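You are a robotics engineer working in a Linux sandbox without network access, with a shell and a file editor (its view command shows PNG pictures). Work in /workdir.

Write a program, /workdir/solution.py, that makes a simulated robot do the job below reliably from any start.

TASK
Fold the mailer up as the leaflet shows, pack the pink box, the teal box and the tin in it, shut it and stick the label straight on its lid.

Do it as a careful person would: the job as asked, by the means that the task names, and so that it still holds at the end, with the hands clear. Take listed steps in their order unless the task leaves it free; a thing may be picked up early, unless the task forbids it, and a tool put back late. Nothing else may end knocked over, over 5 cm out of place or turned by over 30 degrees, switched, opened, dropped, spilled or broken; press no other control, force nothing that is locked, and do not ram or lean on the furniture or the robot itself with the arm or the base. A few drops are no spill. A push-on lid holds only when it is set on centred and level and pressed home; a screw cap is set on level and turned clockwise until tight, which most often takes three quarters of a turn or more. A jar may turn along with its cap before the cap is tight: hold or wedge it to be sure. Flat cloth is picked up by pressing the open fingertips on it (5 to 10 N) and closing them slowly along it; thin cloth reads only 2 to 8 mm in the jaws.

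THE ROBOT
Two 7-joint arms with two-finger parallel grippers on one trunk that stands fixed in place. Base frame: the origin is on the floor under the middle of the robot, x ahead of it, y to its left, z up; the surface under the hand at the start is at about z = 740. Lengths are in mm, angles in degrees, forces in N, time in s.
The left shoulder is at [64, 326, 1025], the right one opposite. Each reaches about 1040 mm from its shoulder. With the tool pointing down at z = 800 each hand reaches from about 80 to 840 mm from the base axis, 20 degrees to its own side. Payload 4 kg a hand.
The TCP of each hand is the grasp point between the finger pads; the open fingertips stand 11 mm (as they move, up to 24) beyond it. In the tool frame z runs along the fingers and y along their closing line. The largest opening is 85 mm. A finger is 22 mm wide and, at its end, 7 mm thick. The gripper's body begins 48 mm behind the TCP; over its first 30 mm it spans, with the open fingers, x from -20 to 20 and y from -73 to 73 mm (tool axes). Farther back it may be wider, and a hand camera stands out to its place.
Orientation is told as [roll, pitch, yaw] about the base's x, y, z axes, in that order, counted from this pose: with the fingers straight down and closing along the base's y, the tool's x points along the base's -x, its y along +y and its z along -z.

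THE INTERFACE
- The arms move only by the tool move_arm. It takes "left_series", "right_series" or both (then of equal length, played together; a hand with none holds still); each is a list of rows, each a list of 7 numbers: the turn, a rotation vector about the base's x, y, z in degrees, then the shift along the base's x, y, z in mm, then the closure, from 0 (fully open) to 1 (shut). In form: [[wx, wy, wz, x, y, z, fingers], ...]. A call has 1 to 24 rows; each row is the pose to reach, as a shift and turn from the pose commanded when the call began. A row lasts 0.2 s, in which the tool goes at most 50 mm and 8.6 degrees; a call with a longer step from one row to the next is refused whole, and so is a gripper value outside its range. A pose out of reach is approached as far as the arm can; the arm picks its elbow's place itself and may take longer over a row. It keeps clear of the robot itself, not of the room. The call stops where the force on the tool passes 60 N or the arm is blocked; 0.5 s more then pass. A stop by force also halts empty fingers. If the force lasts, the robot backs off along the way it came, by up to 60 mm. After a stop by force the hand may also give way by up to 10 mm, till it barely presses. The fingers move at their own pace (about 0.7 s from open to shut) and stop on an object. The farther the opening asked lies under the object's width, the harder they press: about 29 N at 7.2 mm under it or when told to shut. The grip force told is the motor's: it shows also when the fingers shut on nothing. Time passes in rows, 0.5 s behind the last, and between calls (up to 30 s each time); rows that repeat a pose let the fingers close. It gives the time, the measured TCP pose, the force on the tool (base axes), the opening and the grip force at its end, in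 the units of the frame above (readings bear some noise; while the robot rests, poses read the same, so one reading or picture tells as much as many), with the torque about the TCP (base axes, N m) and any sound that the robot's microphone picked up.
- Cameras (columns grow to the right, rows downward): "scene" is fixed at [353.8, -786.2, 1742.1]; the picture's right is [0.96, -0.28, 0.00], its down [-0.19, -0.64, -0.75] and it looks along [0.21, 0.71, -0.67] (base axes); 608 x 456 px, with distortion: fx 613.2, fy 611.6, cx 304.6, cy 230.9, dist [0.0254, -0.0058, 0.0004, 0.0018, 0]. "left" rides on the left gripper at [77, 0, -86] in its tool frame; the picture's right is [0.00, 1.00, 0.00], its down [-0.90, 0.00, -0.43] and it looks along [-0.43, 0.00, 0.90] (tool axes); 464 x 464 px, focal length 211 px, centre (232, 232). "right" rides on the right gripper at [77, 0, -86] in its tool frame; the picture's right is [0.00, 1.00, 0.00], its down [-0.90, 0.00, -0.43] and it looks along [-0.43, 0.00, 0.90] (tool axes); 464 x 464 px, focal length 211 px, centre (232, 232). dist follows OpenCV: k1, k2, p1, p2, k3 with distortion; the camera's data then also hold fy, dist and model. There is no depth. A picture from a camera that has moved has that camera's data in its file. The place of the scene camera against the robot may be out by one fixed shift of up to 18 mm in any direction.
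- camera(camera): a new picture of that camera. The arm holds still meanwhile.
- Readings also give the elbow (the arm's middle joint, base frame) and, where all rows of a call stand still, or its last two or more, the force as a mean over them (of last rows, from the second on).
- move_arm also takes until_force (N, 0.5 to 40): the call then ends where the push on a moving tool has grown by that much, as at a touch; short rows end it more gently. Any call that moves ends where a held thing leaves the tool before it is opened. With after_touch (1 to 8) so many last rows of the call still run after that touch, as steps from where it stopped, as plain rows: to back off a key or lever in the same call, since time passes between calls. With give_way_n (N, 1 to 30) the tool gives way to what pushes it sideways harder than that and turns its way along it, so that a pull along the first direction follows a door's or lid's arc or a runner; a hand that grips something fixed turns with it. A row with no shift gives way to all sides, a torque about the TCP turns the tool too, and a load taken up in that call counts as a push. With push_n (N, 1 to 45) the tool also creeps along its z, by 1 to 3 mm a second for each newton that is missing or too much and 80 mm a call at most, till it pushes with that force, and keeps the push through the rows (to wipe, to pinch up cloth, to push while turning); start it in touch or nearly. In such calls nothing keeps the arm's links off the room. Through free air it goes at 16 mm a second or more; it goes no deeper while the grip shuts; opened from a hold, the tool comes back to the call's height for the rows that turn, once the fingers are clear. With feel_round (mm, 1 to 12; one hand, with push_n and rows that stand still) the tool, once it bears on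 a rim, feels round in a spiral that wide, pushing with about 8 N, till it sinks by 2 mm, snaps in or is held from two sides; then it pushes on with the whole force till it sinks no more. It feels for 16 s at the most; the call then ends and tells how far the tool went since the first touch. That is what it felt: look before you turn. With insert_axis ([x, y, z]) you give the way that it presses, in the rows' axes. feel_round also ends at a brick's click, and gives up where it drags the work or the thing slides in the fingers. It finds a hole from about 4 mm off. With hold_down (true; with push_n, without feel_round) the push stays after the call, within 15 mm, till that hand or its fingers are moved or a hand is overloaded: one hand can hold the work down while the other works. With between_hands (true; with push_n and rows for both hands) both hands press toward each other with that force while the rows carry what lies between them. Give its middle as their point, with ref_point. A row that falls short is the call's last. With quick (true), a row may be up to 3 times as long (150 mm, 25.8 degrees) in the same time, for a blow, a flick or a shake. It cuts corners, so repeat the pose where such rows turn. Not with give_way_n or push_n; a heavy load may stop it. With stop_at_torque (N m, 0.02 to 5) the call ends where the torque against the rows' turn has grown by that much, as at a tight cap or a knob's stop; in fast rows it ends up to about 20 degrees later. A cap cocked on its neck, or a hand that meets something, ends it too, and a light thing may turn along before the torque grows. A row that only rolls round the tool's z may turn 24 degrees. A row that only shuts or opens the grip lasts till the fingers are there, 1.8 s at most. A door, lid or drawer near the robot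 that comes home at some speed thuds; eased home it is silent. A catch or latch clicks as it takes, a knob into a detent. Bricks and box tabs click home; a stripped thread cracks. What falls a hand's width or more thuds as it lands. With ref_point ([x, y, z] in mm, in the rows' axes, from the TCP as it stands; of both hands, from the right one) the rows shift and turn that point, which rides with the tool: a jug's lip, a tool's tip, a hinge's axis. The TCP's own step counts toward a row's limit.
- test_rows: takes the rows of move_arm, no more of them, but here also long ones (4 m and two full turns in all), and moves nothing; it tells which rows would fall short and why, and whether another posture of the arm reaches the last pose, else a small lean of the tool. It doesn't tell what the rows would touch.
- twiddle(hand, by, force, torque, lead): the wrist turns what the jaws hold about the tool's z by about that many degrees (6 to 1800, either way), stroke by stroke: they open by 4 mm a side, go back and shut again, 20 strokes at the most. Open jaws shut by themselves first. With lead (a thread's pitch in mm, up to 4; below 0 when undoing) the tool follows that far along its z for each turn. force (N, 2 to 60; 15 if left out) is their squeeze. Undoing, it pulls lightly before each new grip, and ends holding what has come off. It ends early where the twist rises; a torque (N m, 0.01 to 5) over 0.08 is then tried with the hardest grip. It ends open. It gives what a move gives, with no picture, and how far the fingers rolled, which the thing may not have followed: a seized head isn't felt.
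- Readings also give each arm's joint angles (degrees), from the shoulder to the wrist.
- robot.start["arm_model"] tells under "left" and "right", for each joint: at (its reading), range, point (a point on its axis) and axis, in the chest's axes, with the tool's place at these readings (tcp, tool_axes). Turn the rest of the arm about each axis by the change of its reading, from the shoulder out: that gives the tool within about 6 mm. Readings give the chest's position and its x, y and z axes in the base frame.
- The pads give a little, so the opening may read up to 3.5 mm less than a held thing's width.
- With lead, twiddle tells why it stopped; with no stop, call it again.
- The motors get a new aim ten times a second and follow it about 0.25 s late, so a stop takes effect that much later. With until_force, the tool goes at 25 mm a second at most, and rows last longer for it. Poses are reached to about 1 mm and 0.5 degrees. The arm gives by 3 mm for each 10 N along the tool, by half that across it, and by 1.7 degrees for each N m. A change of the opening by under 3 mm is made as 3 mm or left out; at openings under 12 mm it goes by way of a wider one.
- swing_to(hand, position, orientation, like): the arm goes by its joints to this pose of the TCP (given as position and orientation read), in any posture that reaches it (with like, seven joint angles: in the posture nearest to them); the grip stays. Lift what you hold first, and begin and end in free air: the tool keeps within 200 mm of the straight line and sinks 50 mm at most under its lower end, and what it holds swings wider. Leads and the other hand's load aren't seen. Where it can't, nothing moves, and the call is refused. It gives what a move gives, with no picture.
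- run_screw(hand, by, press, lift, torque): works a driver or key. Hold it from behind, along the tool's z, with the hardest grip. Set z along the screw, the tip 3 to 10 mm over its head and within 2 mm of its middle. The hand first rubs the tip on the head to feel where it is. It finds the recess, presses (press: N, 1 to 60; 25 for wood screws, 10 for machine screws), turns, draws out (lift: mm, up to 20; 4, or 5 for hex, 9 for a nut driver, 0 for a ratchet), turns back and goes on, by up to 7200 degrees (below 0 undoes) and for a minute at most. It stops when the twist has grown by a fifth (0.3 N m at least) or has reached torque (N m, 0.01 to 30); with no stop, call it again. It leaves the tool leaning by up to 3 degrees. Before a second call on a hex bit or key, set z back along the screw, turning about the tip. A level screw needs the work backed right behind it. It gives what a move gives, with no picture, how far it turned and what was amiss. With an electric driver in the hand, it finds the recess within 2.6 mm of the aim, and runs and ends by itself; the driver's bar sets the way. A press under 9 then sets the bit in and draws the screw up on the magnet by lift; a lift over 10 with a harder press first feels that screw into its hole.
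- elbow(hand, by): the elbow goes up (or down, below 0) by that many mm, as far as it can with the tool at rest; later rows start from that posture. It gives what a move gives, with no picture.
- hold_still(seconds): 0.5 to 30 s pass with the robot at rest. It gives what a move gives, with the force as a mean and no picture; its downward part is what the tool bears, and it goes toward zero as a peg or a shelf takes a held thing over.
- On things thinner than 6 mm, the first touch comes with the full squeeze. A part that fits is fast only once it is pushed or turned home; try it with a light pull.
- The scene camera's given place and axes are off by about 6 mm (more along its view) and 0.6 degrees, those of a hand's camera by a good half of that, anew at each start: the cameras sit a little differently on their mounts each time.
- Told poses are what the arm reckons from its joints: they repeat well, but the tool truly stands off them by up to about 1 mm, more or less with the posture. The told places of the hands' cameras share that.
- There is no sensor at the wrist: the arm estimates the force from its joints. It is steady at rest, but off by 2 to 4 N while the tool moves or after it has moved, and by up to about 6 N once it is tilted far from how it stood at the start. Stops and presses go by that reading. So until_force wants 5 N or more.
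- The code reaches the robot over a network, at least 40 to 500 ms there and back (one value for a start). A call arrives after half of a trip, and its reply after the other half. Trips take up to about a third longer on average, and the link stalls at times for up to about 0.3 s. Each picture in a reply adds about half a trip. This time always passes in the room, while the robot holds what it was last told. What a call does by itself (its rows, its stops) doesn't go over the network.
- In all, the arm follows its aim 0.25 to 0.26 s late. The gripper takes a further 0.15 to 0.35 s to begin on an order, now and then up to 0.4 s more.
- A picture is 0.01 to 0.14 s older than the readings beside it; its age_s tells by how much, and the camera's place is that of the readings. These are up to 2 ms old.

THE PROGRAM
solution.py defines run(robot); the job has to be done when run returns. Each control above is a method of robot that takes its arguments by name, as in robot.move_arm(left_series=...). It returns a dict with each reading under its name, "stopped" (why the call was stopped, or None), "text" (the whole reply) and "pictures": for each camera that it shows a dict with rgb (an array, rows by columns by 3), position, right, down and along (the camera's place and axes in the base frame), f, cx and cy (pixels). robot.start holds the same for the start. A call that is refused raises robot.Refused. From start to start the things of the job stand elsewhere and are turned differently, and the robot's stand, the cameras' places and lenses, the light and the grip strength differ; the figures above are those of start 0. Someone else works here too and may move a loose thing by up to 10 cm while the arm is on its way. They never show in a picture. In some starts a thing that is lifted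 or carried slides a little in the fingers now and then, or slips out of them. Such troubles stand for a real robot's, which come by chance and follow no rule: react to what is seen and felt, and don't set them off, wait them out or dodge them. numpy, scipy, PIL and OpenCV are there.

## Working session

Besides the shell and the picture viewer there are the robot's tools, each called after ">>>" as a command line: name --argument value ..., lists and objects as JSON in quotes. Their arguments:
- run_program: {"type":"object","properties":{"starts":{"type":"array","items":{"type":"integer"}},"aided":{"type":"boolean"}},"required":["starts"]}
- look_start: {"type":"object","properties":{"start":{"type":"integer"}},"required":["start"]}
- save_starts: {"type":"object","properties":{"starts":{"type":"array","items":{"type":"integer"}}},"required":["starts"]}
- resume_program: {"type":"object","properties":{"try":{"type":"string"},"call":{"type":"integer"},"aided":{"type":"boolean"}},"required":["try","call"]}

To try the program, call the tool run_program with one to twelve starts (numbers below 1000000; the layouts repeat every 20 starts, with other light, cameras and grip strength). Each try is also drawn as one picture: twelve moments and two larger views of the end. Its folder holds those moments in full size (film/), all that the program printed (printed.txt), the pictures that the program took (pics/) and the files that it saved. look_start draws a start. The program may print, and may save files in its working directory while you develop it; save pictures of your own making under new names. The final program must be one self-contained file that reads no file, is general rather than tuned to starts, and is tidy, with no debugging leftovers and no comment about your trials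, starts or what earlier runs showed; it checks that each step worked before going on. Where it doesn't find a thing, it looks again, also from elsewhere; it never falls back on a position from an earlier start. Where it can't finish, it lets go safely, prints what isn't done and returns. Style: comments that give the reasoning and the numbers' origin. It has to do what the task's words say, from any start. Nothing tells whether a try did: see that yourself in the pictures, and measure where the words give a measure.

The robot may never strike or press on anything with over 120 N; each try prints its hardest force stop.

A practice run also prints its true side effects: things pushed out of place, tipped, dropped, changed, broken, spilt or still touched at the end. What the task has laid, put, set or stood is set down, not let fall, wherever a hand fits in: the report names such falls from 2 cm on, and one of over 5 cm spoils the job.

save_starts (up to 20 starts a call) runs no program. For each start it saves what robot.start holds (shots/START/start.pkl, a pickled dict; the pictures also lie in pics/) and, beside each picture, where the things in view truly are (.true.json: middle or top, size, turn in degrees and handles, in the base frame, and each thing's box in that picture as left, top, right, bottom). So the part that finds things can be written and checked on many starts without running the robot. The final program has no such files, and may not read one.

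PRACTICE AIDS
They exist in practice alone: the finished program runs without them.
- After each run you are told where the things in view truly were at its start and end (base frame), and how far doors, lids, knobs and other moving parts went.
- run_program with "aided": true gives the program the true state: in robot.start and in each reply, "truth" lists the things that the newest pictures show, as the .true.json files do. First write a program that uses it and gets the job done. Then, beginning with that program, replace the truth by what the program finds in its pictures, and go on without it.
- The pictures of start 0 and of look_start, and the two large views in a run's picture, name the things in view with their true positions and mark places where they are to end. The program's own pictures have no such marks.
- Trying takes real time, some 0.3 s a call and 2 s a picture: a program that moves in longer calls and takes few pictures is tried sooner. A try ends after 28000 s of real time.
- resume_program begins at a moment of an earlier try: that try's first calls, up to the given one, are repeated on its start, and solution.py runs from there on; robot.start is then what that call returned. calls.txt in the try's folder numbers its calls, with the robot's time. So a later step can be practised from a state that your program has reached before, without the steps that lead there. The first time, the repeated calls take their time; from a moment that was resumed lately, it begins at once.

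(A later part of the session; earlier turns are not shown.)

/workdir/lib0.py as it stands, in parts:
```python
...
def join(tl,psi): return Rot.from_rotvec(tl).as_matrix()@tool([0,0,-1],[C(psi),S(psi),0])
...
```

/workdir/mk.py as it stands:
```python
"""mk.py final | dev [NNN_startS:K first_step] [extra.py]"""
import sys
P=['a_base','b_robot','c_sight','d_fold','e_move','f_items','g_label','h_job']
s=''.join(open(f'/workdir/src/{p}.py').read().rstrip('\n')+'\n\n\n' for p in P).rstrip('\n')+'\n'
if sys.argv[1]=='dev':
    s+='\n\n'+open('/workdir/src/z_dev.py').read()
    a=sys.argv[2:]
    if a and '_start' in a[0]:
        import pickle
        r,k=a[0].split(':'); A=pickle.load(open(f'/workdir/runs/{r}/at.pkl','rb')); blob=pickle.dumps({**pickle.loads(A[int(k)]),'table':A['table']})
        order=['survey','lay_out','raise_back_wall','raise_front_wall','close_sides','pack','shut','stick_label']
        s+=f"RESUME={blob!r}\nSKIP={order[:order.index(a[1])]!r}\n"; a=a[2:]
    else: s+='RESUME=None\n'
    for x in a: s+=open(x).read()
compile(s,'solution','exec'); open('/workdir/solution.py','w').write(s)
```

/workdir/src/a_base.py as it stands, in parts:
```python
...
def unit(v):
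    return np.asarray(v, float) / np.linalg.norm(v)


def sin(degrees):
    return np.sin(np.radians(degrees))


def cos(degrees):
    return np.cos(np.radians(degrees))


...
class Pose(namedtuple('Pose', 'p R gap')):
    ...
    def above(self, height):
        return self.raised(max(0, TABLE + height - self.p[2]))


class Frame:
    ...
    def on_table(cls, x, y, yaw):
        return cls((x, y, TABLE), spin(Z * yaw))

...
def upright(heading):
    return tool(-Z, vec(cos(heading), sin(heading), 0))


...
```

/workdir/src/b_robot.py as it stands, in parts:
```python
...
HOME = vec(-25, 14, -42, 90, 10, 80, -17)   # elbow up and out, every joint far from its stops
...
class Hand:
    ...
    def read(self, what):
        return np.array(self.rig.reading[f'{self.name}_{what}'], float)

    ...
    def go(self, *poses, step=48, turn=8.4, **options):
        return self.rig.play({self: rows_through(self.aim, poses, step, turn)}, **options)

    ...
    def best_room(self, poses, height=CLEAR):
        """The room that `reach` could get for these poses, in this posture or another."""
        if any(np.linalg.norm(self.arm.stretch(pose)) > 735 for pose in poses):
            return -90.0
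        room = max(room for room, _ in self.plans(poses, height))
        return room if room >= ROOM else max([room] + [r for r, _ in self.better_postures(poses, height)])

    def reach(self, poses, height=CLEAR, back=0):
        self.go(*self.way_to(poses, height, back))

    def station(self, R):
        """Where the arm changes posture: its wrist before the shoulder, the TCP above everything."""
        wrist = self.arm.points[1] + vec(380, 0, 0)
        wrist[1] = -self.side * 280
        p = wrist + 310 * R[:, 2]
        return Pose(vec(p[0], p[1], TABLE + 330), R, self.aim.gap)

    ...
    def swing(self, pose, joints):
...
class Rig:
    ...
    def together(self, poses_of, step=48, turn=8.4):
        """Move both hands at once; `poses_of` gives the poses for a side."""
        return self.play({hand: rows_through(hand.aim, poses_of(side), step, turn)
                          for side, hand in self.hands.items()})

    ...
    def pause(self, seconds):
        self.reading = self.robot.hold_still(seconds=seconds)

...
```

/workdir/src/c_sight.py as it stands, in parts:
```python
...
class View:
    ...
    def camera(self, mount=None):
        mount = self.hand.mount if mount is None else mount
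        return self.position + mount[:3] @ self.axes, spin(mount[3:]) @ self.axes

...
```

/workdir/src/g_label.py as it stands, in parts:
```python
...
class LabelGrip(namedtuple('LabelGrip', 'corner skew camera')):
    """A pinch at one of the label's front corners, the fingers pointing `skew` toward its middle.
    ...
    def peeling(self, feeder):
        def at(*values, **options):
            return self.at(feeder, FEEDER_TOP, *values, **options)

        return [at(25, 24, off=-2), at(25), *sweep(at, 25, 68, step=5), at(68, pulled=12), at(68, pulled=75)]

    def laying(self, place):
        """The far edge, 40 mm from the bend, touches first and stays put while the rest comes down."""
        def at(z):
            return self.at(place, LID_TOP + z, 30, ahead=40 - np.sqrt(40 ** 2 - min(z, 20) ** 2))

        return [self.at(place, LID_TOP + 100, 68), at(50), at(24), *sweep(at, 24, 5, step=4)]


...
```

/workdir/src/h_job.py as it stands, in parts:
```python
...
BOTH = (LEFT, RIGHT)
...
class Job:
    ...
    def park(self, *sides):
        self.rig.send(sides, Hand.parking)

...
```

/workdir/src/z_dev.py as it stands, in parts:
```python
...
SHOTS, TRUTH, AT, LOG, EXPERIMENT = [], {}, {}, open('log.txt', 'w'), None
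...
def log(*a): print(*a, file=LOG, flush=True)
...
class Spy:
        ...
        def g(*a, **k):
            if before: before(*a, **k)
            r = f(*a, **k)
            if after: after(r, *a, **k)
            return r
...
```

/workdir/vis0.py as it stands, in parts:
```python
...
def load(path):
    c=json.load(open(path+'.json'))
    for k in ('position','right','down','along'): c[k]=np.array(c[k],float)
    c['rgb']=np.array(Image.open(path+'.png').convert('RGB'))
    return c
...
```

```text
truly, at the start (base frame, mm): mailer middle [663.0, 52.0, 741.0], turned 107.0 degrees; pink box middle [662.0, 356.0, 752.0], turned -25.0 degrees; mailer inside top [659.0, 51.0, 743.0], turned 107.0 degrees; teal box middle [792.0, 213.0, 752.0], turned 173.0 degrees; tin middle [535.0, 251.0, 750.0], turned 46.0 degrees; label middle [730.0, -201.0, 816.0], turned -99.0 degrees; mailer left lid wing middle [551.0, -86.0, 741.0], turned to 0.0 degrees (shut 90.0, open 0.0); mailer tuck flap middle [457.0, -11.0, 741.0], turned to -0.0 degrees (shut 90.0, open 0.0); mailer lid middle [523.0, 9.0, 741.0], turned to -0.0 degrees (shut 90.0, open 0.0); mailer left back ear middle [626.0, -75.0, 741.0], turned to 0.0 degrees (shut 90.0, open 0.0); mailer right inner wall middle [612.0, 217.0, 741.0], turned to 0.0 degrees (shut 90.0, open 0.0); mailer back wall middle [592.0, 30.0, 741.0], turned to -0.0 degrees (shut 90.0, open 0.0); mailer right back ear middle [561.0, 137.0, 741.0], turned to 0.0 degrees (shut 90.0, open 0.0); mailer right wall top middle [620.0, 192.0, 741.0], turned to 0.0 degrees (shut 90.0, open 0.0); mailer right lid wing middle [493.0, 104.0, 741.0], turned to 0.0 degrees (shut 90.0, open 0.0); mailer right outer wall middle [628.0, 165.0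, 741.0], turned to -0.0 degrees (shut 90.0, open 0.0)
truly, at the end (base frame, mm): mailer middle [663.0, 52.0, 741.0], turned 107.0 degrees; pink box middle [662.0, 356.0, 752.0], turned -25.0 degrees; mailer inside top [659.0, 51.0, 743.0], turned 107.0 degrees; teal box middle [792.0, 213.0, 752.0], turned 173.0 degrees; tin middle [535.0, 251.0, 750.0], turned 46.0 degrees; label middle [730.0, -201.0, 816.0], turned -99.0 degrees; mailer right lid wing middle [493.0, 104.0, 741.0], turned to 0.0 degrees (shut 90.0, open 0.0); mailer right inner wall middle [612.0, 217.0, 741.0], turned to 0.0 degrees (shut 90.0, open 0.0); mailer right back ear middle [561.0, 137.0, 741.0], turned to 0.0 degrees (shut 90.0, open 0.0); mailer right wall top middle [620.0, 192.0, 741.0], turned to 0.0 degrees (shut 90.0, open 0.0); mailer right outer wall middle [628.0, 165.0, 741.0], turned to -0.0 degrees (shut 90.0, open 0.0); mailer left lid wing middle [551.0, -86.0, 741.0], turned to 0.0 degrees (shut 90.0, open 0.0); mailer tuck flap middle [457.0, -11.0, 741.0], turned to -0.0 degrees (shut 90.0, open 0.0); mailer left back ear middle [626.0, -75.0, 741.0], turned to 0.0 degrees (shut 90.0, open 0.0); mailer right front ear middle [700.0, 180.0, 741.0], turned to -0.0 degrees (shut 90.0, open 0.0); mailer lid middle [523.0, 9.0, 741.0], turned to -0.0 degrees (shut 90.0, open 0.0)
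truly, parts that move: mailer left lid wing turns from 90 (shut) to 0 (open) degrees: 0 at the start, 0 to 0 on the way, 0 at the end; mailer tuck flap turns from 90 (shut) to 0 (open) degrees: -0 at the start, -0 to -0 on the way, -0 at the end; mailer lid turns from 90 (shut) to 0 (open) degrees: -0 at the start, -0 to -0 on the way, -0 at the end; mailer left back ear turns from 90 (shut) to 0 (open) degrees: 0 at the start, 0 to 0 on the way, 0 at the end; mailer right inner wall turns from 90 (shut) to 0 (open) degrees: 0 at the start, 0 to 0 on the way, 0 at the end; mailer back wall turns from 90 (shut) to 0 (open) degrees: -0 at the start, -0 to -0 on the way, -0 at the end; mailer right back ear turns from 90 (shut) to 0 (open) degrees: 0 at the start, 0 to 0 on the way, 0 at the end; mailer right wall top turns from 90 (shut) to 0 (open) degrees: 0 at the start, 0 to 0 on the way, 0 at the end
CRASH spy.camera(camera='scene'); t=TRUTH['label']; f0=np.array(TRUTH['label feeder']['centre'])
                                                              ~~~~~^^^^^^^^^^^^^^^^
KeyError: 'label feeder'

start 7: the program ran to its end; ended at 20 s after 4 calls; force stops 0; side effects: none; picture: runs/063_start7/film.png
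truly, at the start (base frame, mm): mailer middle [628.0, -142.0, 741.0], turned 118.0 degrees; pink box middle [622.0, 131.0, 752.0], turned -48.0 degrees; mailer inside top [625.0, -144.0, 743.0], turned 118.0 degrees; teal box middle [519.0, 205.0, 752.0], turned -46.0 degrees; tin middle [549.0, 333.0, 750.0], turned -123.0 degrees; label middle [683.0, -405.0, 816.0], turned -104.0 degrees; mailer lid middle [499.0, -211.0, 741.0], turned to -0.0 degrees (shut 90.0, open 0.0); mailer back wall middle [563.0, -177.0, 741.0], turned to -0.0 degrees (shut 90.0, open 0.0); mailer left lid wing middle [545.0, -299.0, 741.0], turned to 0.0 degrees (shut 90.0, open 0.0); mailer left back ear middle [617.0, -274.0, 741.0], turned to 0.0 degrees (shut 90.0, open 0.0); mailer tuck flap middle [438.0, -243.0, 741.0], turned to -0.0 degrees (shut 90.0, open 0.0); mailer right lid wing middle [451.0, -123.0, 741.0], turned to 0.0 degrees (shut 90.0, open 0.0); mailer left outer wall middle [684.0, -246.0, 741.0], turned to -0.0 degrees (shut 90.0, open 0.0); mailer right back ear middle [512.0, -78.0, 741.0], turned to 0.0 degrees (shut 90.0, open 0.0); mailer left wall top middle [697.0, -270.0, 741.0], turned to -0.0 degrees (shut 90.0, open 0.0); mailer left inner wall middle [710.0, -294.0, 741.0], turned to 0.0 degrees (shut 90.0, open 0.0)
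truly, at the end (base frame, mm): mailer middle [628.0, -142.0, 741.0], turned 118.0 degrees; pink box middle [622.0, 131.0, 752.0], turned -48.0 degrees; mailer inside top [625.0, -144.0, 743.0], turned 118.0 degrees; teal box middle [519.0, 205.0, 752.0], turned -46.0 degrees; tin middle [549.0, 333.0, 750.0], turned -123.0 degrees; label middle [683.0, -405.0, 816.0], turned -104.0 degrees; mailer tuck flap middle [438.0, -243.0, 741.0], turned to -0.0 degrees (shut 90.0, open 0.0); mailer lid middle [499.0, -211.0, 741.0], turned to -0.0 degrees (shut 90.0, open 0.0); mailer left lid wing middle [545.0, -299.0, 741.0], turned to 0.0 degrees (shut 90.0, open 0.0); mailer right lid wing middle [451.0, -123.0, 741.0], turned to 0.0 degrees (shut 90.0, open 0.0); mailer back wall middle [563.0, -177.0, 741.0], turned to -0.0 degrees (shut 90.0, open 0.0); mailer left back ear middle [617.0, -274.0, 741.0], turned to 0.0 degrees (shut 90.0, open 0.0); mailer right back ear middle [512.0, -78.0, 741.0], turned to 0.0 degrees (shut 90.0, open 0.0); mailer left outer wall middle [684.0, -246.0, 741.0], turned to -0.0 degrees (shut 90.0, open 0.0); clear hood middle [583.0, 535.0, 768.0], turned -90.0 degrees; mailer left wall top middle [697.0, -270.0, 741.0], turned to -0.0 degrees (shut 90.0, open 0.0)
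truly, parts that move: mailer lid turns from 90 (shut) to 0 (open) degrees: -0 at the start, -0 to -0 on the way, -0 at the end; mailer back wall turns from 90 (shut) to 0 (open) degrees: -0 at the start, -0 to -0 on the way, -0 at the end; mailer left lid wing turns from 90 (shut) to 0 (open) degrees: 0 at the start, 0 to 0 on the way, 0 at the end; mailer left back ear turns from 90 (shut) to 0 (open) degrees: 0 at the start, 0 to 0 on the way, 0 at the end; mailer tuck flap turns from 90 (shut) to 0 (open) degrees: -0 at the start, -0 to -0 on the way, -0 at the end; mailer right lid wing turns from 90 (shut) to 0 (open) degrees: 0 at the start, 0 to 0 on the way, 0 at the end; mailer left outer wall turns from 90 (shut) to 0 (open) degrees: -0 at the start, -0 to -0 on the way, -0 at the end; mailer right back ear turns from 90 (shut) to 0 (open) degrees: 0 at the start, 0 to 0 on the way, 0 at the end
CRASH spy.camera(camera='scene'); t=TRUTH['label']; f0=np.array(TRUTH['label feeder']['centre'])
                                                              ~~~~~^^^^^^^^^^^^^^^^
KeyError: 'label feeder'

start 8: the program ran to its end; ended at 56 s after 25 calls; force stops 0; side effects: rp label is still touched; picture: runs/063_start8/film.png
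truly, at the start (base frame, mm): mailer middle [496.0, -62.0, 741.0], turned 39.0 degrees; pink box middle [512.0, 279.0, 752.0], turned -24.0 degrees; mailer inside top [494.0, -59.0, 743.0], turned 39.0 degrees; teal box middle [751.0, 175.0, 752.0], turned -126.0 degrees; tin middle [521.0, 351.0, 750.0], turned 175.0 degrees; label middle [625.0, -394.0, 816.0], turned -59.0 degrees; mailer left front ear middle [454.0, -188.0, 741.0], turned to -0.0 degrees (shut 90.0, open 0.0); mailer front wall middle [542.0, -120.0, 741.0], turned to 0.0 degrees (shut 90.0, open 0.0); mailer left outer wall middle [404.0, -135.0, 741.0], turned to -0.0 degrees (shut 90.0, open 0.0); mailer left wall top middle [382.0, -153.0, 741.0], turned to -0.0 degrees (shut 90.0, open 0.0); mailer left inner wall middle [361.0, -170.0, 741.0], turned to -0.0 degrees (shut 90.0, open 0.0); label feeder middle [670.0, -367.0, 777.0], turned -59.0 degrees; mailer left back ear middle [364.0, -74.0, 741.0], turned to 0.0 degrees (shut 90.0, open 0.0); mailer right lid wing middle [482.0, 115.0, 741.0], turned to 0.0 degrees (shut 90.0, open 0.0); mailer right front ear middle [628.0, -49.0, 741.0], turned to -0.0 degrees (shut 90.0, open 0.0); mailer back wall middle [450.0, -4.0, 741.0], turned to -0.0 degrees (shut 90.0, open 0.0)
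truly, at the end (base frame, mm): mailer middle [496.0, -62.0, 741.0], turned 39.0 degrees; pink box middle [512.0, 279.0, 752.0], turned -24.0 degrees; teal box middle [751.0, 175.0, 752.0], turned -126.0 degrees; tin middle [521.0, 351.0, 750.0], turned 175.0 degrees; label middle [570.0, 20.0, 818.0], turned -86.0 degrees; mailer right outer wall middle [588.0, 12.0, 741.0], turned to -0.0 degrees (shut 90.0, open 0.0); mailer back wall middle [450.0, -4.0, 741.0], turned to -0.0 degrees (shut 90.0, open 0.0); mailer front wall middle [542.0, -120.0, 741.0], turned to 0.0 degrees (shut 90.0, open 0.0); mailer right back ear middle [538.0, 64.0, 741.0], turned to 0.0 degrees (shut 90.0, open 0.0); mailer right wall top middle [610.0, 29.0, 741.0], turned to -0.0 degrees (shut 90.0, open 0.0); mailer right front ear middle [628.0, -49.0, 741.0], turned to -0.0 degrees (shut 90.0, open 0.0); mailer right inner wall middle [631.0, 46.0, 741.0], turned to 0.0 degrees (shut 90.0, open 0.0); mailer lid middle [405.0, 53.0, 741.0], turned to -0.0 degrees (shut 90.0, open 0.0); mailer right lid wing middle [482.0, 115.0, 741.0], turned to 0.0 degrees (shut 90.0, open 0.0); mailer left outer wall middle [404.0, -135.0, 741.0], turned to -0.0 degrees (shut 90.0, open 0.0); mailer left back ear middle [364.0, -74.0, 741.0], turned to 0.0 degrees (shut 90.0, open 0.0)
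truly, parts that move: mailer left front ear turns from 90 (shut) to 0 (open) degrees: -0 at the start, -0 to -0 on the way, -0 at the end; mailer front wall turns from 90 (shut) to 0 (open) degrees: 0 at the start, 0 to 0 on the way, 0 at the end; mailer left outer wall turns from 90 (shut) to 0 (open) degrees: -0 at the start, -0 to -0 on the way, -0 at the end; mailer left wall top turns from 90 (shut) to 0 (open) degrees: -0 at the start, -0 to -0 on the way, -0 at the end; mailer left inner wall turns from 90 (shut) to 0 (open) degrees: -0 at the start, -0 to -0 on the way, -0 at the end; mailer left back ear turns from 90 (shut) to 0 (open) degrees: 0 at the start, 0 to 0 on the way, 0 at the end; mailer right lid wing turns from 90 (shut) to 0 (open) degrees: 0 at the start, 0 to 0 on the way, 0 at the end; mailer right front ear turns from 90 (shut) to 0 (open) degrees: -0 at the start, -0 to -0 on the way, -0 at the end

start 10: the program ran to its end; ended at 20 s after 4 calls; force stops 0; side effects: none; picture: runs/063_start10/film.png
truly, at the start (base frame, mm): mailer middle [628.0, 147.0, 741.0], turned 61.0 degrees; pink box middle [844.0, 204.0, 752.0], turned 7.0 degrees; mailer inside top [624.0, 149.0, 743.0], turned 61.0 degrees; teal box middle [853.0, 294.0, 752.0], turned -22.0 degrees; tin middle [638.0, 408.0, 750.0], turned 116.0 degrees; label middle [744.0, -327.0, 816.0], turned -88.0 degrees; mailer left inner wall middle [543.0, -4.0, 741.0], turned to 0.0 degrees (shut 90.0, open 0.0); mailer left wall top middle [557.0, 19.0, 741.0], turned to 0.0 degrees (shut 90.0, open 0.0); mailer left outer wall middle [570.0, 44.0, 741.0], turned to -0.0 degrees (shut 90.0, open 0.0); mailer left front ear middle [637.0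, 14.0, 741.0], turned to -0.0 degrees (shut 90.0, open 0.0); mailer left back ear middle [510.0, 85.0, 741.0], turned to 0.0 degrees (shut 90.0, open 0.0); mailer tuck flap middle [440.0, 252.0, 741.0], turned to -0.0 degrees (shut 90.0, open 0.0); mailer right lid wing middle [548.0, 305.0, 741.0], turned to 0.0 degrees (shut 90.0, open 0.0); mailer lid middle [500.0, 218.0, 741.0], turned to -0.0 degrees (shut 90.0, open 0.0); mailer left lid wing middle [451.0, 132.0, 741.0], turned to 0.0 degrees (shut 90.0, open 0.0); mailer right back ear middle [619.0, 279.0, 741.0], turned to 0.0 degrees (shut 90.0, open 0.0)
truly, at the end (base frame, mm): mailer middle [628.0, 147.0, 741.0], turned 61.0 degrees; pink box middle [844.0, 204.0, 752.0], turned 7.0 degrees; mailer inside top [624.0, 149.0, 743.0], turned 61.0 degrees; teal box middle [853.0, 294.0, 752.0], turned -22.0 degrees; tin middle [638.0, 408.0, 750.0], turned 116.0 degrees; label middle [744.0, -327.0, 816.0], turned -88.0 degrees; mailer tuck flap middle [440.0, 252.0, 741.0], turned to -0.0 degrees (shut 90.0, open 0.0); mailer lid middle [500.0, 218.0, 741.0], turned to -0.0 degrees (shut 90.0, open 0.0); mailer right lid wing middle [548.0, 305.0, 741.0], turned to 0.0 degrees (shut 90.0, open 0.0); mailer left lid wing middle [451.0, 132.0, 741.0], turned to 0.0 degrees (shut 90.0, open 0.0); mailer back wall middle [563.0, 183.0, 741.0], turned to -0.0 degrees (shut 90.0, open 0.0); mailer right back ear middle [619.0, 279.0, 741.0], turned to 0.0 degrees (shut 90.0, open 0.0); mailer left back ear middle [510.0, 85.0, 741.0], turned to 0.0 degrees (shut 90.0, open 0.0); mailer right outer wall middle [686.0, 250.0, 741.0], turned to -0.0 degrees (shut 90.0, open 0.0); mailer right wall top middle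 [699.0, 274.0, 741.0], turned to -0.0 degrees (shut 90.0, open 0.0); mailer left outer wall middle [570.0, 44.0, 741.0], turned to -0.0 degrees (shut 90.0, open 0.0)
truly, parts that move: mailer left inner wall turns from 90 (shut) to 0 (open) degrees: 0 at the start, 0 to 0 on the way, 0 at the end; mailer left wall top turns from 90 (shut) to 0 (open) degrees: 0 at the start, 0 to 0 on the way, 0 at the end; mailer left outer wall turns from 90 (shut) to 0 (open) degrees: -0 at the start, -0 to -0 on the way, -0 at the end; mailer left front ear turns from 90 (shut) to 0 (open) degrees: -0 at the start, -0 to -0 on the way, -0 at the end; mailer left back ear turns from 90 (shut) to 0 (open) degrees: 0 at the start, 0 to 0 on the way, 0 at the end; mailer tuck flap turns from 90 (shut) to 0 (open) degrees: -0 at the start, -0 to -0 on the way, -0 at the end; mailer right lid wing turns from 90 (shut) to 0 (open) degrees: 0 at the start, 0 to 0 on the way, 0 at the end; mailer lid turns from 90 (shut) to 0 (open) degrees: -0 at the start, -0 to -0 on the way, -0 at the end
CRASH spy.camera(camera='scene'); t=TRUTH['label']; f0=np.array(TRUTH['label feeder']['centre'])
                                                              ~~~~~^^^^^^^^^^^^^^^^
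KeyError: 'label feeder'

start 11: the program ran to its end; ended at 58 s after 25 calls; force stops 0; side effects: rp label is still touched; picture: runs/063_start11/film.png
truly, at the start (base frame, mm): mailer middle [609.0, 4.0, 741.0], turned 141.0 degrees; pink box middle [760.0, 379.0, 752.0], turned -128.0 degrees; mailer inside top [607.0, 0.0, 743.0], turned 141.0 degrees; teal box middle [728.0, 299.0, 752.0], turned -11.0 degrees; tin middle [627.0, 429.0, 750.0], turned -160.0 degrees; label middle [641.0, -356.0, 816.0], turned -55.0 degrees; mailer lid middle [517.0, -110.0, 741.0], turned to -0.0 degrees (shut 90.0, open 0.0); mailer back wall middle [563.0, -54.0, 741.0], turned to -0.0 degrees (shut 90.0, open 0.0); mailer tuck flap middle [473.0, -163.0, 741.0], turned to -0.0 degrees (shut 90.0, open 0.0); mailer left lid wing middle [593.0, -173.0, 741.0], turned to 0.0 degrees (shut 90.0, open 0.0); mailer right lid wing middle [439.0, -48.0, 741.0], turned to 0.0 degrees (shut 90.0, open 0.0); mailer left back ear middle [650.0, -123.0, 741.0], turned to 0.0 degrees (shut 90.0, open 0.0); mailer right back ear middle [478.0, 18.0, 741.0], turned to 0.0 degrees (shut 90.0, open 0.0); mailer left outer wall middle [701.0, -71.0, 741.0], turned to -0.0 degrees (shut 90.0, open 0.0); mailer right outer wall middle [518.0, 78.0, 741.0], turned to -0.0 degrees (shut 90.0, open 0.0); mailer left wall top middle [722.0, -89.0, 741.0], turned to 0.0 degrees (shut 90.0, open 0.0)
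truly, at the end (base frame, mm): mailer middle [609.0, 4.0, 741.0], turned 141.0 degrees; pink box middle [760.0, 379.0, 752.0], turned -128.0 degrees; mailer inside top [607.0, 0.0, 743.0], turned 141.0 degrees; teal box middle [728.0, 299.0, 752.0], turned -11.0 degrees; tin middle [627.0, 429.0, 750.0], turned -160.0 degrees; label middle [571.0, 20.0, 818.0], turned -86.0 degrees; mailer back wall middle [563.0, -54.0, 741.0], turned to -0.0 degrees (shut 90.0, open 0.0); mailer right back ear middle [478.0, 18.0, 741.0], turned to 0.0 degrees (shut 90.0, open 0.0); mailer lid middle [517.0, -110.0, 741.0], turned to -0.0 degrees (shut 90.0, open 0.0); mailer right lid wing middle [439.0, -48.0, 741.0], turned to 0.0 degrees (shut 90.0, open 0.0); mailer right outer wall middle [518.0, 78.0, 741.0], turned to -0.0 degrees (shut 90.0, open 0.0); mailer right wall top middle [497.0, 96.0, 741.0], turned to 0.0 degrees (shut 90.0, open 0.0); mailer right front ear middle [569.0, 130.0, 741.0], turned to -0.0 degrees (shut 90.0, open 0.0); mailer right inner wall middle [476.0, 113.0, 741.0], turned to 0.0 degrees (shut 90.0, open 0.0); mailer tuck flap middle [473.0, -163.0, 741.0], turned to -0.0 degrees (shut 90.0, open 0.0); mailer front wall middle [656.0, 61.0, 741.0], turned to 0.0 degrees (shut 90.0, open 0.0)
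truly, parts that move: mailer lid turns from 90 (shut) to 0 (open) degrees: -0 at the start, -0 to -0 on the way, -0 at the end; mailer back wall turns from 90 (shut) to 0 (open) degrees: -0 at the start, -0 to -0 on the way, -0 at the end; mailer tuck flap turns from 90 (shut) to 0 (open) degrees: -0 at the start, -0 to -0 on the way, -0 at the end; mailer left lid wing turns from 90 (shut) to 0 (open) degrees: 0 at the start, 0 to 0 on the way, 0 at the end; mailer right lid wing turns from 90 (shut) to 0 (open) degrees: 0 at the start, 0 to 0 on the way, 0 at the end; mailer left back ear turns from 90 (shut) to 0 (open) degrees: 0 at the start, 0 to 0 on the way, 0 at the end; mailer right back ear turns from 90 (shut) to 0 (open) degrees: 0 at the start, 0 to 0 on the way, 0 at the end; mailer left outer wall turns from 90 (shut) to 0 (open) degrees: -0 at the start, -0 to -0 on the way, -0 at the end

start 13: the program ran to its end; ended at 58 s after 25 calls; force stops 0; side effects: rp label is still touched; picture: runs/063_start13/film.png
truly, at the start (base frame, mm): mailer middle [636.0, -76.0, 741.0], turned -111.0 degrees; pink box middle [657.0, 170.0, 752.0], turned -7.0 degrees; mailer inside top [640.0, -78.0, 743.0], turned -111.0 degrees; teal box middle [722.0, 283.0, 752.0], turned -92.0 degrees; tin middle [548.0, 275.0, 750.0], turned 72.0 degrees; label middle [580.0, -386.0, 816.0], turned -95.0 degrees; mailer left front ear middle [608.0, 53.0, 741.0], turned to -0.0 degrees (shut 90.0, open 0.0); mailer left inner wall middle [698.0, 85.0, 741.0], turned to 0.0 degrees (shut 90.0, open 0.0); mailer left wall top middle [688.0, 60.0, 741.0], turned to 0.0 degrees (shut 90.0, open 0.0); mailer left outer wall middle [678.0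, 34.0, 741.0], turned to -0.0 degrees (shut 90.0, open 0.0); mailer right front ear middle [529.0, -154.0, 741.0], turned to -0.0 degrees (shut 90.0, open 0.0); mailer front wall middle [567.0, -50.0, 741.0], turned to 0.0 degrees (shut 90.0, open 0.0); mailer right outer wall middle [594.0, -186.0, 741.0], turned to -0.0 degrees (shut 90.0, open 0.0); mailer right wall top middle [584.0, -212.0, 741.0], turned to 0.0 degrees (shut 90.0, open 0.0); mailer right inner wall middle [575.0, -238.0, 741.0], turned to 0.0 degrees (shut 90.0, open 0.0); mailer left back ear middle [744.0, 2.0, 741.0], turned to 0.0 degrees (shut 90.0, open 0.0)
truly, at the end (base frame, mm): mailer middle [636.0, -76.0, 741.0], turned -111.0 degrees; pink box middle [657.0, 170.0, 752.0], turned -7.0 degrees; mailer inside top [640.0, -78.0, 743.0], turned -111.0 degrees; teal box middle [722.0, 283.0, 752.0], turned -92.0 degrees; tin middle [548.0, 275.0, 750.0], turned 72.0 degrees; label middle [571.0, 21.0, 818.0], turned -86.0 degrees; mailer front wall middle [567.0, -50.0, 741.0], turned to 0.0 degrees (shut 90.0, open 0.0); mailer left front ear middle [608.0, 53.0, 741.0], turned to -0.0 degrees (shut 90.0, open 0.0); mailer right front ear middle [529.0, -154.0, 741.0], turned to -0.0 degrees (shut 90.0, open 0.0); mailer left outer wall middle [678.0, 34.0, 741.0], turned to -0.0 degrees (shut 90.0, open 0.0); mailer right outer wall middle [594.0, -186.0, 741.0], turned to -0.0 degrees (shut 90.0, open 0.0); mailer left wall top middle [688.0, 60.0, 741.0], turned to 0.0 degrees (shut 90.0, open 0.0); mailer left inner wall middle [698.0, 85.0, 741.0], turned to 0.0 degrees (shut 90.0, open 0.0); mailer back wall middle [705.0, -103.0, 741.0], turned to -0.0 degrees (shut 90.0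, open 0.0); mailer left back ear middle [744.0, 2.0, 741.0], turned to 0.0 degrees (shut 90.0, open 0.0); mailer right inner wall middle [575.0, -238.0, 741.0], turned to 0.0 degrees (shut 90.0, open 0.0)
truly, parts that move: mailer left front ear turns from 90 (shut) to 0 (open) degrees: -0 at the start, -0 to -0 on the way, -0 at the end; mailer left inner wall turns from 90 (shut) to 0 (open) degrees: 0 at the start, 0 to 0 on the way, 0 at the end; mailer left wall top turns from 90 (shut) to 0 (open) degrees: 0 at the start, 0 to 0 on the way, 0 at the end; mailer left outer wall turns from 90 (shut) to 0 (open) degrees: -0 at the start, -0 to -0 on the way, -0 at the end; mailer right front ear turns from 90 (shut) to 0 (open) degrees: -0 at the start, -0 to -0 on the way, -0 at the end; mailer front wall turns from 90 (shut) to 0 (open) degrees: 0 at the start, 0 to 0 on the way, 0 at the end; mailer right outer wall turns from 90 (shut) to 0 (open) degrees: -0 at the start, -0 to -0 on the way, -0 at the end; mailer right wall top turns from 90 (shut) to 0 (open) degrees: 0 at the start, 0 to 0 on the way, 0 at the end
```

```bash
cd /workdir && for s in 0 1 2 3 4 5 8 11 13; do echo "[$s]" $(grep -v -e swing -e '^end' runs/063_start$s/log.txt | sed 's/LabelGrip//;s/corner=//;s/skew=//;s/camera=//' | cut -c1-250); done; python3 - <<'E'
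import pickle,numpy as np,cv2
ims=[]
for r in (0,1,2,3,4,8,11,13):
    s=pickle.load(open(f'/workdir/runs/063_start{r}/shots.pkl','rb'))[-1]
    im=cv2.resize(s['pic']['rgb'][30:250,122:342],(360,360),interpolation=cv2.INTER_CUBIC); cv2.putText(im,f"{r}",(5,20),0,.7,(255,255,0),2); ims.append(im)
cv2.imwrite('v/m1.png',np.vstack([np.hstack(ims[i:i+4]) for i in range(0,len(ims),4)])[...,::-1])
E
```

```text
[0] right (-1, 0, -1) shut:1/t0 b:1/t0 b:2/t0 2:4/t0 4:7/t0 6:9/t0 8:2/t14 10:2/t17 12:3/t19 15:2/t23 18:3/t28 22:2/t34 26:2/t39 32:2/t48 hover [ 0. 1. 77.] -1.0 19
[1] right (1, 45, 1) shut:2/t0 b:5/t0 b:1/t0 2:5/t0 4:11/t0 6:3/t13 8:4/t15 10:4/t18 12:4/t20 15:3/t24 18:4/t28 22:4/t34 26:4/t40 32:4/t53 hover [ 0. 0. 77.] 1.0 19
[2] right (1, 15, 1) shut:1/t0 b:2/t0 b:5/t0 2:1/t0 4:4/t9 6:3/t12 8:2/t15 10:2/t18 12:1/t19 15:1/t24 18:2/t27 22:3/t34 26:2/t39 32:1/t50 hover [ 0. 2. 78.] 0.0 19
[3] right (1, 30, 1) shut:2/t0 b:2/t0 b:1/t0 2:4/t0 4:8/t0 6:8/t0 8:11/t0 10:12/t0 12:12/t0 15:2/t18 18:2/t22 22:2/t26 26:3/t32 32:3/t41 hover [ 2. 8. 75.] -5.0 19
[4] right (-1, 30, 1) shut:1/t0 b:3/t0 b:3/t0 2:5/t0 4:4/t7 6:5/t10 8:5/t14 10:1/t19 12:2/t21 15:2/t25 18:1/t29 22:2/t35 26:3/t41 32:2/t51 hover [-0. -1. 77.] -1.0 18
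[5] left (-1, 30, -1) shut:2/t0 b:3/t0 b:4/t0 2:2/t0 4:5/t0 6:8/t0 8:11/t0 10:12/t0 12:1/t23!2 15:2/t23!2 18:1/t27!2 22:2/t33!2 26:2/t38!2 32:2/t48!2
[8] right (1, 45, 1) shut:1/t0 b:2/t0 b:3/t0 2:2/t0 4:4/t0 6:7/t0 8:2/t16 10:2/t19 12:3/t22 15:1/t25 18:2/t30 22:3/t35 26:2/t40 32:3/t54 hover [ 0. 0. 78.] 1.0 19
[11] right (1, 30, 1) shut:1/t0 b:2/t1 b:1/t0 2:4/t0 4:5/t0 6:1/t13 8:2/t16 10:2/t19 12:3/t22 15:4/t25 18:5/t29 22:2/t35 26:3/t41 32:2/t51 hover [ 0. 1. 78.] 1.0 18
[13] right (1, 30, 1) shut:1/t0 b:3/t0 b:3/t0 2:7/t0 4:10/t0 6:1/t14 8:2/t17 10:2/t20 12:2/t21 15:2/t26 18:2/t30 22:1/t35 26:1/t42 32:2/t52 hover [-1. 1. 78.] 1.0 19
```

View /workdir/v/m1.png

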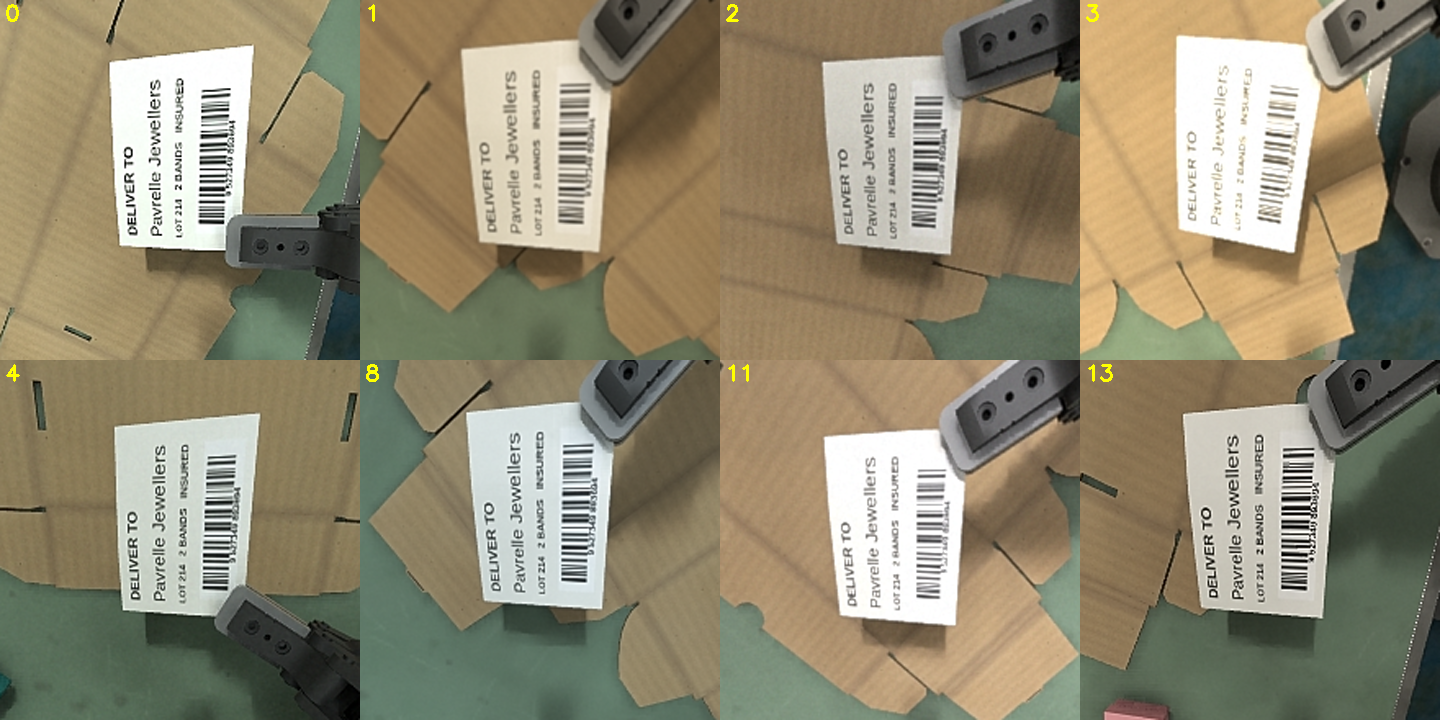

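```bash
cd /workdir && cat > x_peel2.py <<'E'

def EXPERIMENT(job):
    spy=job.rig.robot; rig=job.rig
    rig.together(lambda side: [job.hands[side].aim.above(330)])
    for hand in job.hands.values(): hand.swing(hand.station(upright(0)), HOME)
    spy.camera(camera='scene'); t=TRUTH['label']; f0=np.array(TRUTH['label feeder']['centre'])
    feeder=Frame.on_table(*t['centre'][:2],t['yaw']); place=Frame.on_table(570,20,-87)
    side,c,s=1,1,30; hand=job.hands[side]
    job.park(*BOTH)
    grip=max((LabelGrip(c,s,cam) for cam in (1,-1)),key=lambda g:hand.best_room(g.peeling(feeder)+g.laying(place),190))
    hand.reach(grip.peeling(feeder) + grip.laying(place), 190, back=40)
    around, shut, *bend, free, up = grip.peeling(feeder)
    hand.go(around, step=8); o=[]
    def note(k):
        t=TRUTH['label']; f=TRUTH['label feeder']; F=hand.read('contact_force')@feeder.R
        o.append(f"{k}:{F[0]:.0f},{F[1]:.0f},{F[2]:.0f}/t{t['tilt']}"+(f"!{np.linalg.norm(f['centre']-f0):.0f}" if np.linalg.norm(f['centre']-f0)>1 else ''))
        if t['tilt']>3: log(' '.join(o)); raise SystemExit
    hand.go(*[shut]*5); note('shut')
    hand.go(*bend); note('b'); base=bend[-1]
    for name,d,ps in TRIALS:
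        o.append('\n'+name)
        for p in ps:
            if p=='w': rig.pause(8)
            else: hand.go(base._replace(p=base.p+feeder.R@unit(d)*p),step=1.5)
            note(p)
        hand.go(base)
    log(' '.join(o))
TRIALS=[('68',(0,-cos(68),sin(68)),(2,4,'w')),('90',(0,0,1),(2,4,'w')),('120',(0,.5,.87),(2,4,5,'w')),('in',(-.6,0,.8),(2,4,5,'w')),('out',(.6,0,.8),(2,4,5,'w')),('90',(0,0,1),(4,5,6,7,8,9,10,12))]
E
python3 mk.py dev x_peel2.py
```

```text
(no output)
```

>>> run_program --starts '[3]' --aided true

```text
start 3: the program ran to its end; ended at 39 s after 12 calls; force stops 0; side effects: rp label is still touched; picture: runs/064_start3/film.png
truly, at the start (base frame, mm): mailer middle [622.0, -18.0, 741.0], turned -62.0 degrees; pink box middle [637.0, 343.0, 752.0], turned -137.0 degrees; mailer inside top [625.0, -16.0, 743.0], turned -62.0 degrees; teal box middle [595.0, 220.0, 752.0], turned 83.0 degrees; tin middle [772.0, 206.0, 750.0], turned -139.0 degrees; label middle [684.0, -298.0, 816.0], turned -76.0 degrees; mailer left inner wall middle [539.0, 135.0, 741.0], turned to 0.0 degrees (shut 90.0, open 0.0); mailer left wall top middle [552.0, 111.0, 741.0], turned to -0.0 degrees (shut 90.0, open 0.0); mailer left outer wall middle [566.0, 86.0, 741.0], turned to -0.0 degrees (shut 90.0, open 0.0); mailer left back ear middle [633.0, 115.0, 741.0], turned to 0.0 degrees (shut 90.0, open 0.0); mailer left front ear middle [505.0, 46.0, 741.0], turned to -0.0 degrees (shut 90.0, open 0.0); mailer left lid wing middle [704.0, 140.0, 741.0], turned to 0.0 degrees (shut 90.0, open 0.0); mailer front wall middle [557.0, -53.0, 741.0], turned to 0.0 degrees (shut 90.0, open 0.0); mailer right front ear middle [610.0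, -150.0, 741.0], turned to -0.0 degrees (shut 90.0, open 0.0); mailer back wall middle [687.0, 18.0, 741.0], turned to -0.0 degrees (shut 90.0, open 0.0); mailer right outer wall middle [678.0, -121.0, 741.0], turned to -0.0 degrees (shut 90.0, open 0.0)
truly, at the end (base frame, mm): mailer middle [622.0, -18.0, 741.0], turned -62.0 degrees; pink box middle [637.0, 343.0, 752.0], turned -137.0 degrees; mailer inside top [625.0, -16.0, 743.0], turned -62.0 degrees; teal box middle [595.0, 220.0, 752.0], turned 83.0 degrees; tin middle [772.0, 206.0, 750.0], turned -139.0 degrees; label middle [684.0, -298.0, 826.0], turned -77.0 degrees; label feeder middle [735.0, -285.0, 777.0], turned -76.0 degrees; mailer right inner wall middle [704.0, -170.0, 741.0], turned to 0.0 degrees (shut 90.0, open 0.0); mailer right wall top middle [691.0, -146.0, 741.0], turned to 0.0 degrees (shut 90.0, open 0.0); mailer right front ear middle [610.0, -150.0, 741.0], turned to -0.0 degrees (shut 90.0, open 0.0); mailer right outer wall middle [678.0, -121.0, 741.0], turned to -0.0 degrees (shut 90.0, open 0.0); mailer right back ear middle [738.0, -81.0, 741.0], turned to 0.0 degrees (shut 90.0, open 0.0); mailer front wall middle [557.0, -53.0, 741.0], turned to 0.0 degrees (shut 90.0, open 0.0); mailer right lid wing middle [798.0, -35.0, 741.0], turned to 0.0 degrees (shut 90.0, open 0.0); mailer back wall middle [687.0, 18.0, 741.0], turned to -0.0 degrees (shut 90.0, open 0.0); mailer left inner wall middle [539.0, 135.0, 741.0], turned to 0.0 degrees (shut 90.0, open 0.0)
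truly, parts that move: mailer left inner wall turns from 90 (shut) to 0 (open) degrees: 0 at the start, 0 to 0 on the way, 0 at the end; mailer left wall top turns from 90 (shut) to 0 (open) degrees: -0 at the start, -0 to -0 on the way, -0 at the end; mailer left outer wall turns from 90 (shut) to 0 (open) degrees: -0 at the start, -0 to -0 on the way, -0 at the end; mailer left back ear turns from 90 (shut) to 0 (open) degrees: 0 at the start, 0 to 0 on the way, 0 at the end; mailer left front ear turns from 90 (shut) to 0 (open) degrees: -0 at the start, -0 to -0 on the way, -0 at the end; mailer left lid wing turns from 90 (shut) to 0 (open) degrees: 0 at the start, 0 to 0 on the way, 0 at the end; mailer front wall turns from 90 (shut) to 0 (open) degrees: 0 at the start, 0 to 0 on the way, 0 at the end; mailer right front ear turns from 90 (shut) to 0 (open) degrees: -0 at the start, -0 to -0 on the way, -0 at the end
```

```bash
cd /workdir && cat runs/064_start3/log.txt
```

```text
   swing left #2
   swing right #3
shut:1,1,-2/t0 b:1,-0,-2/t0 
68 2:1,1,-5/t0 4:1,3,-8/t0 w:1,0,-1/t9
end 12 39.1
```

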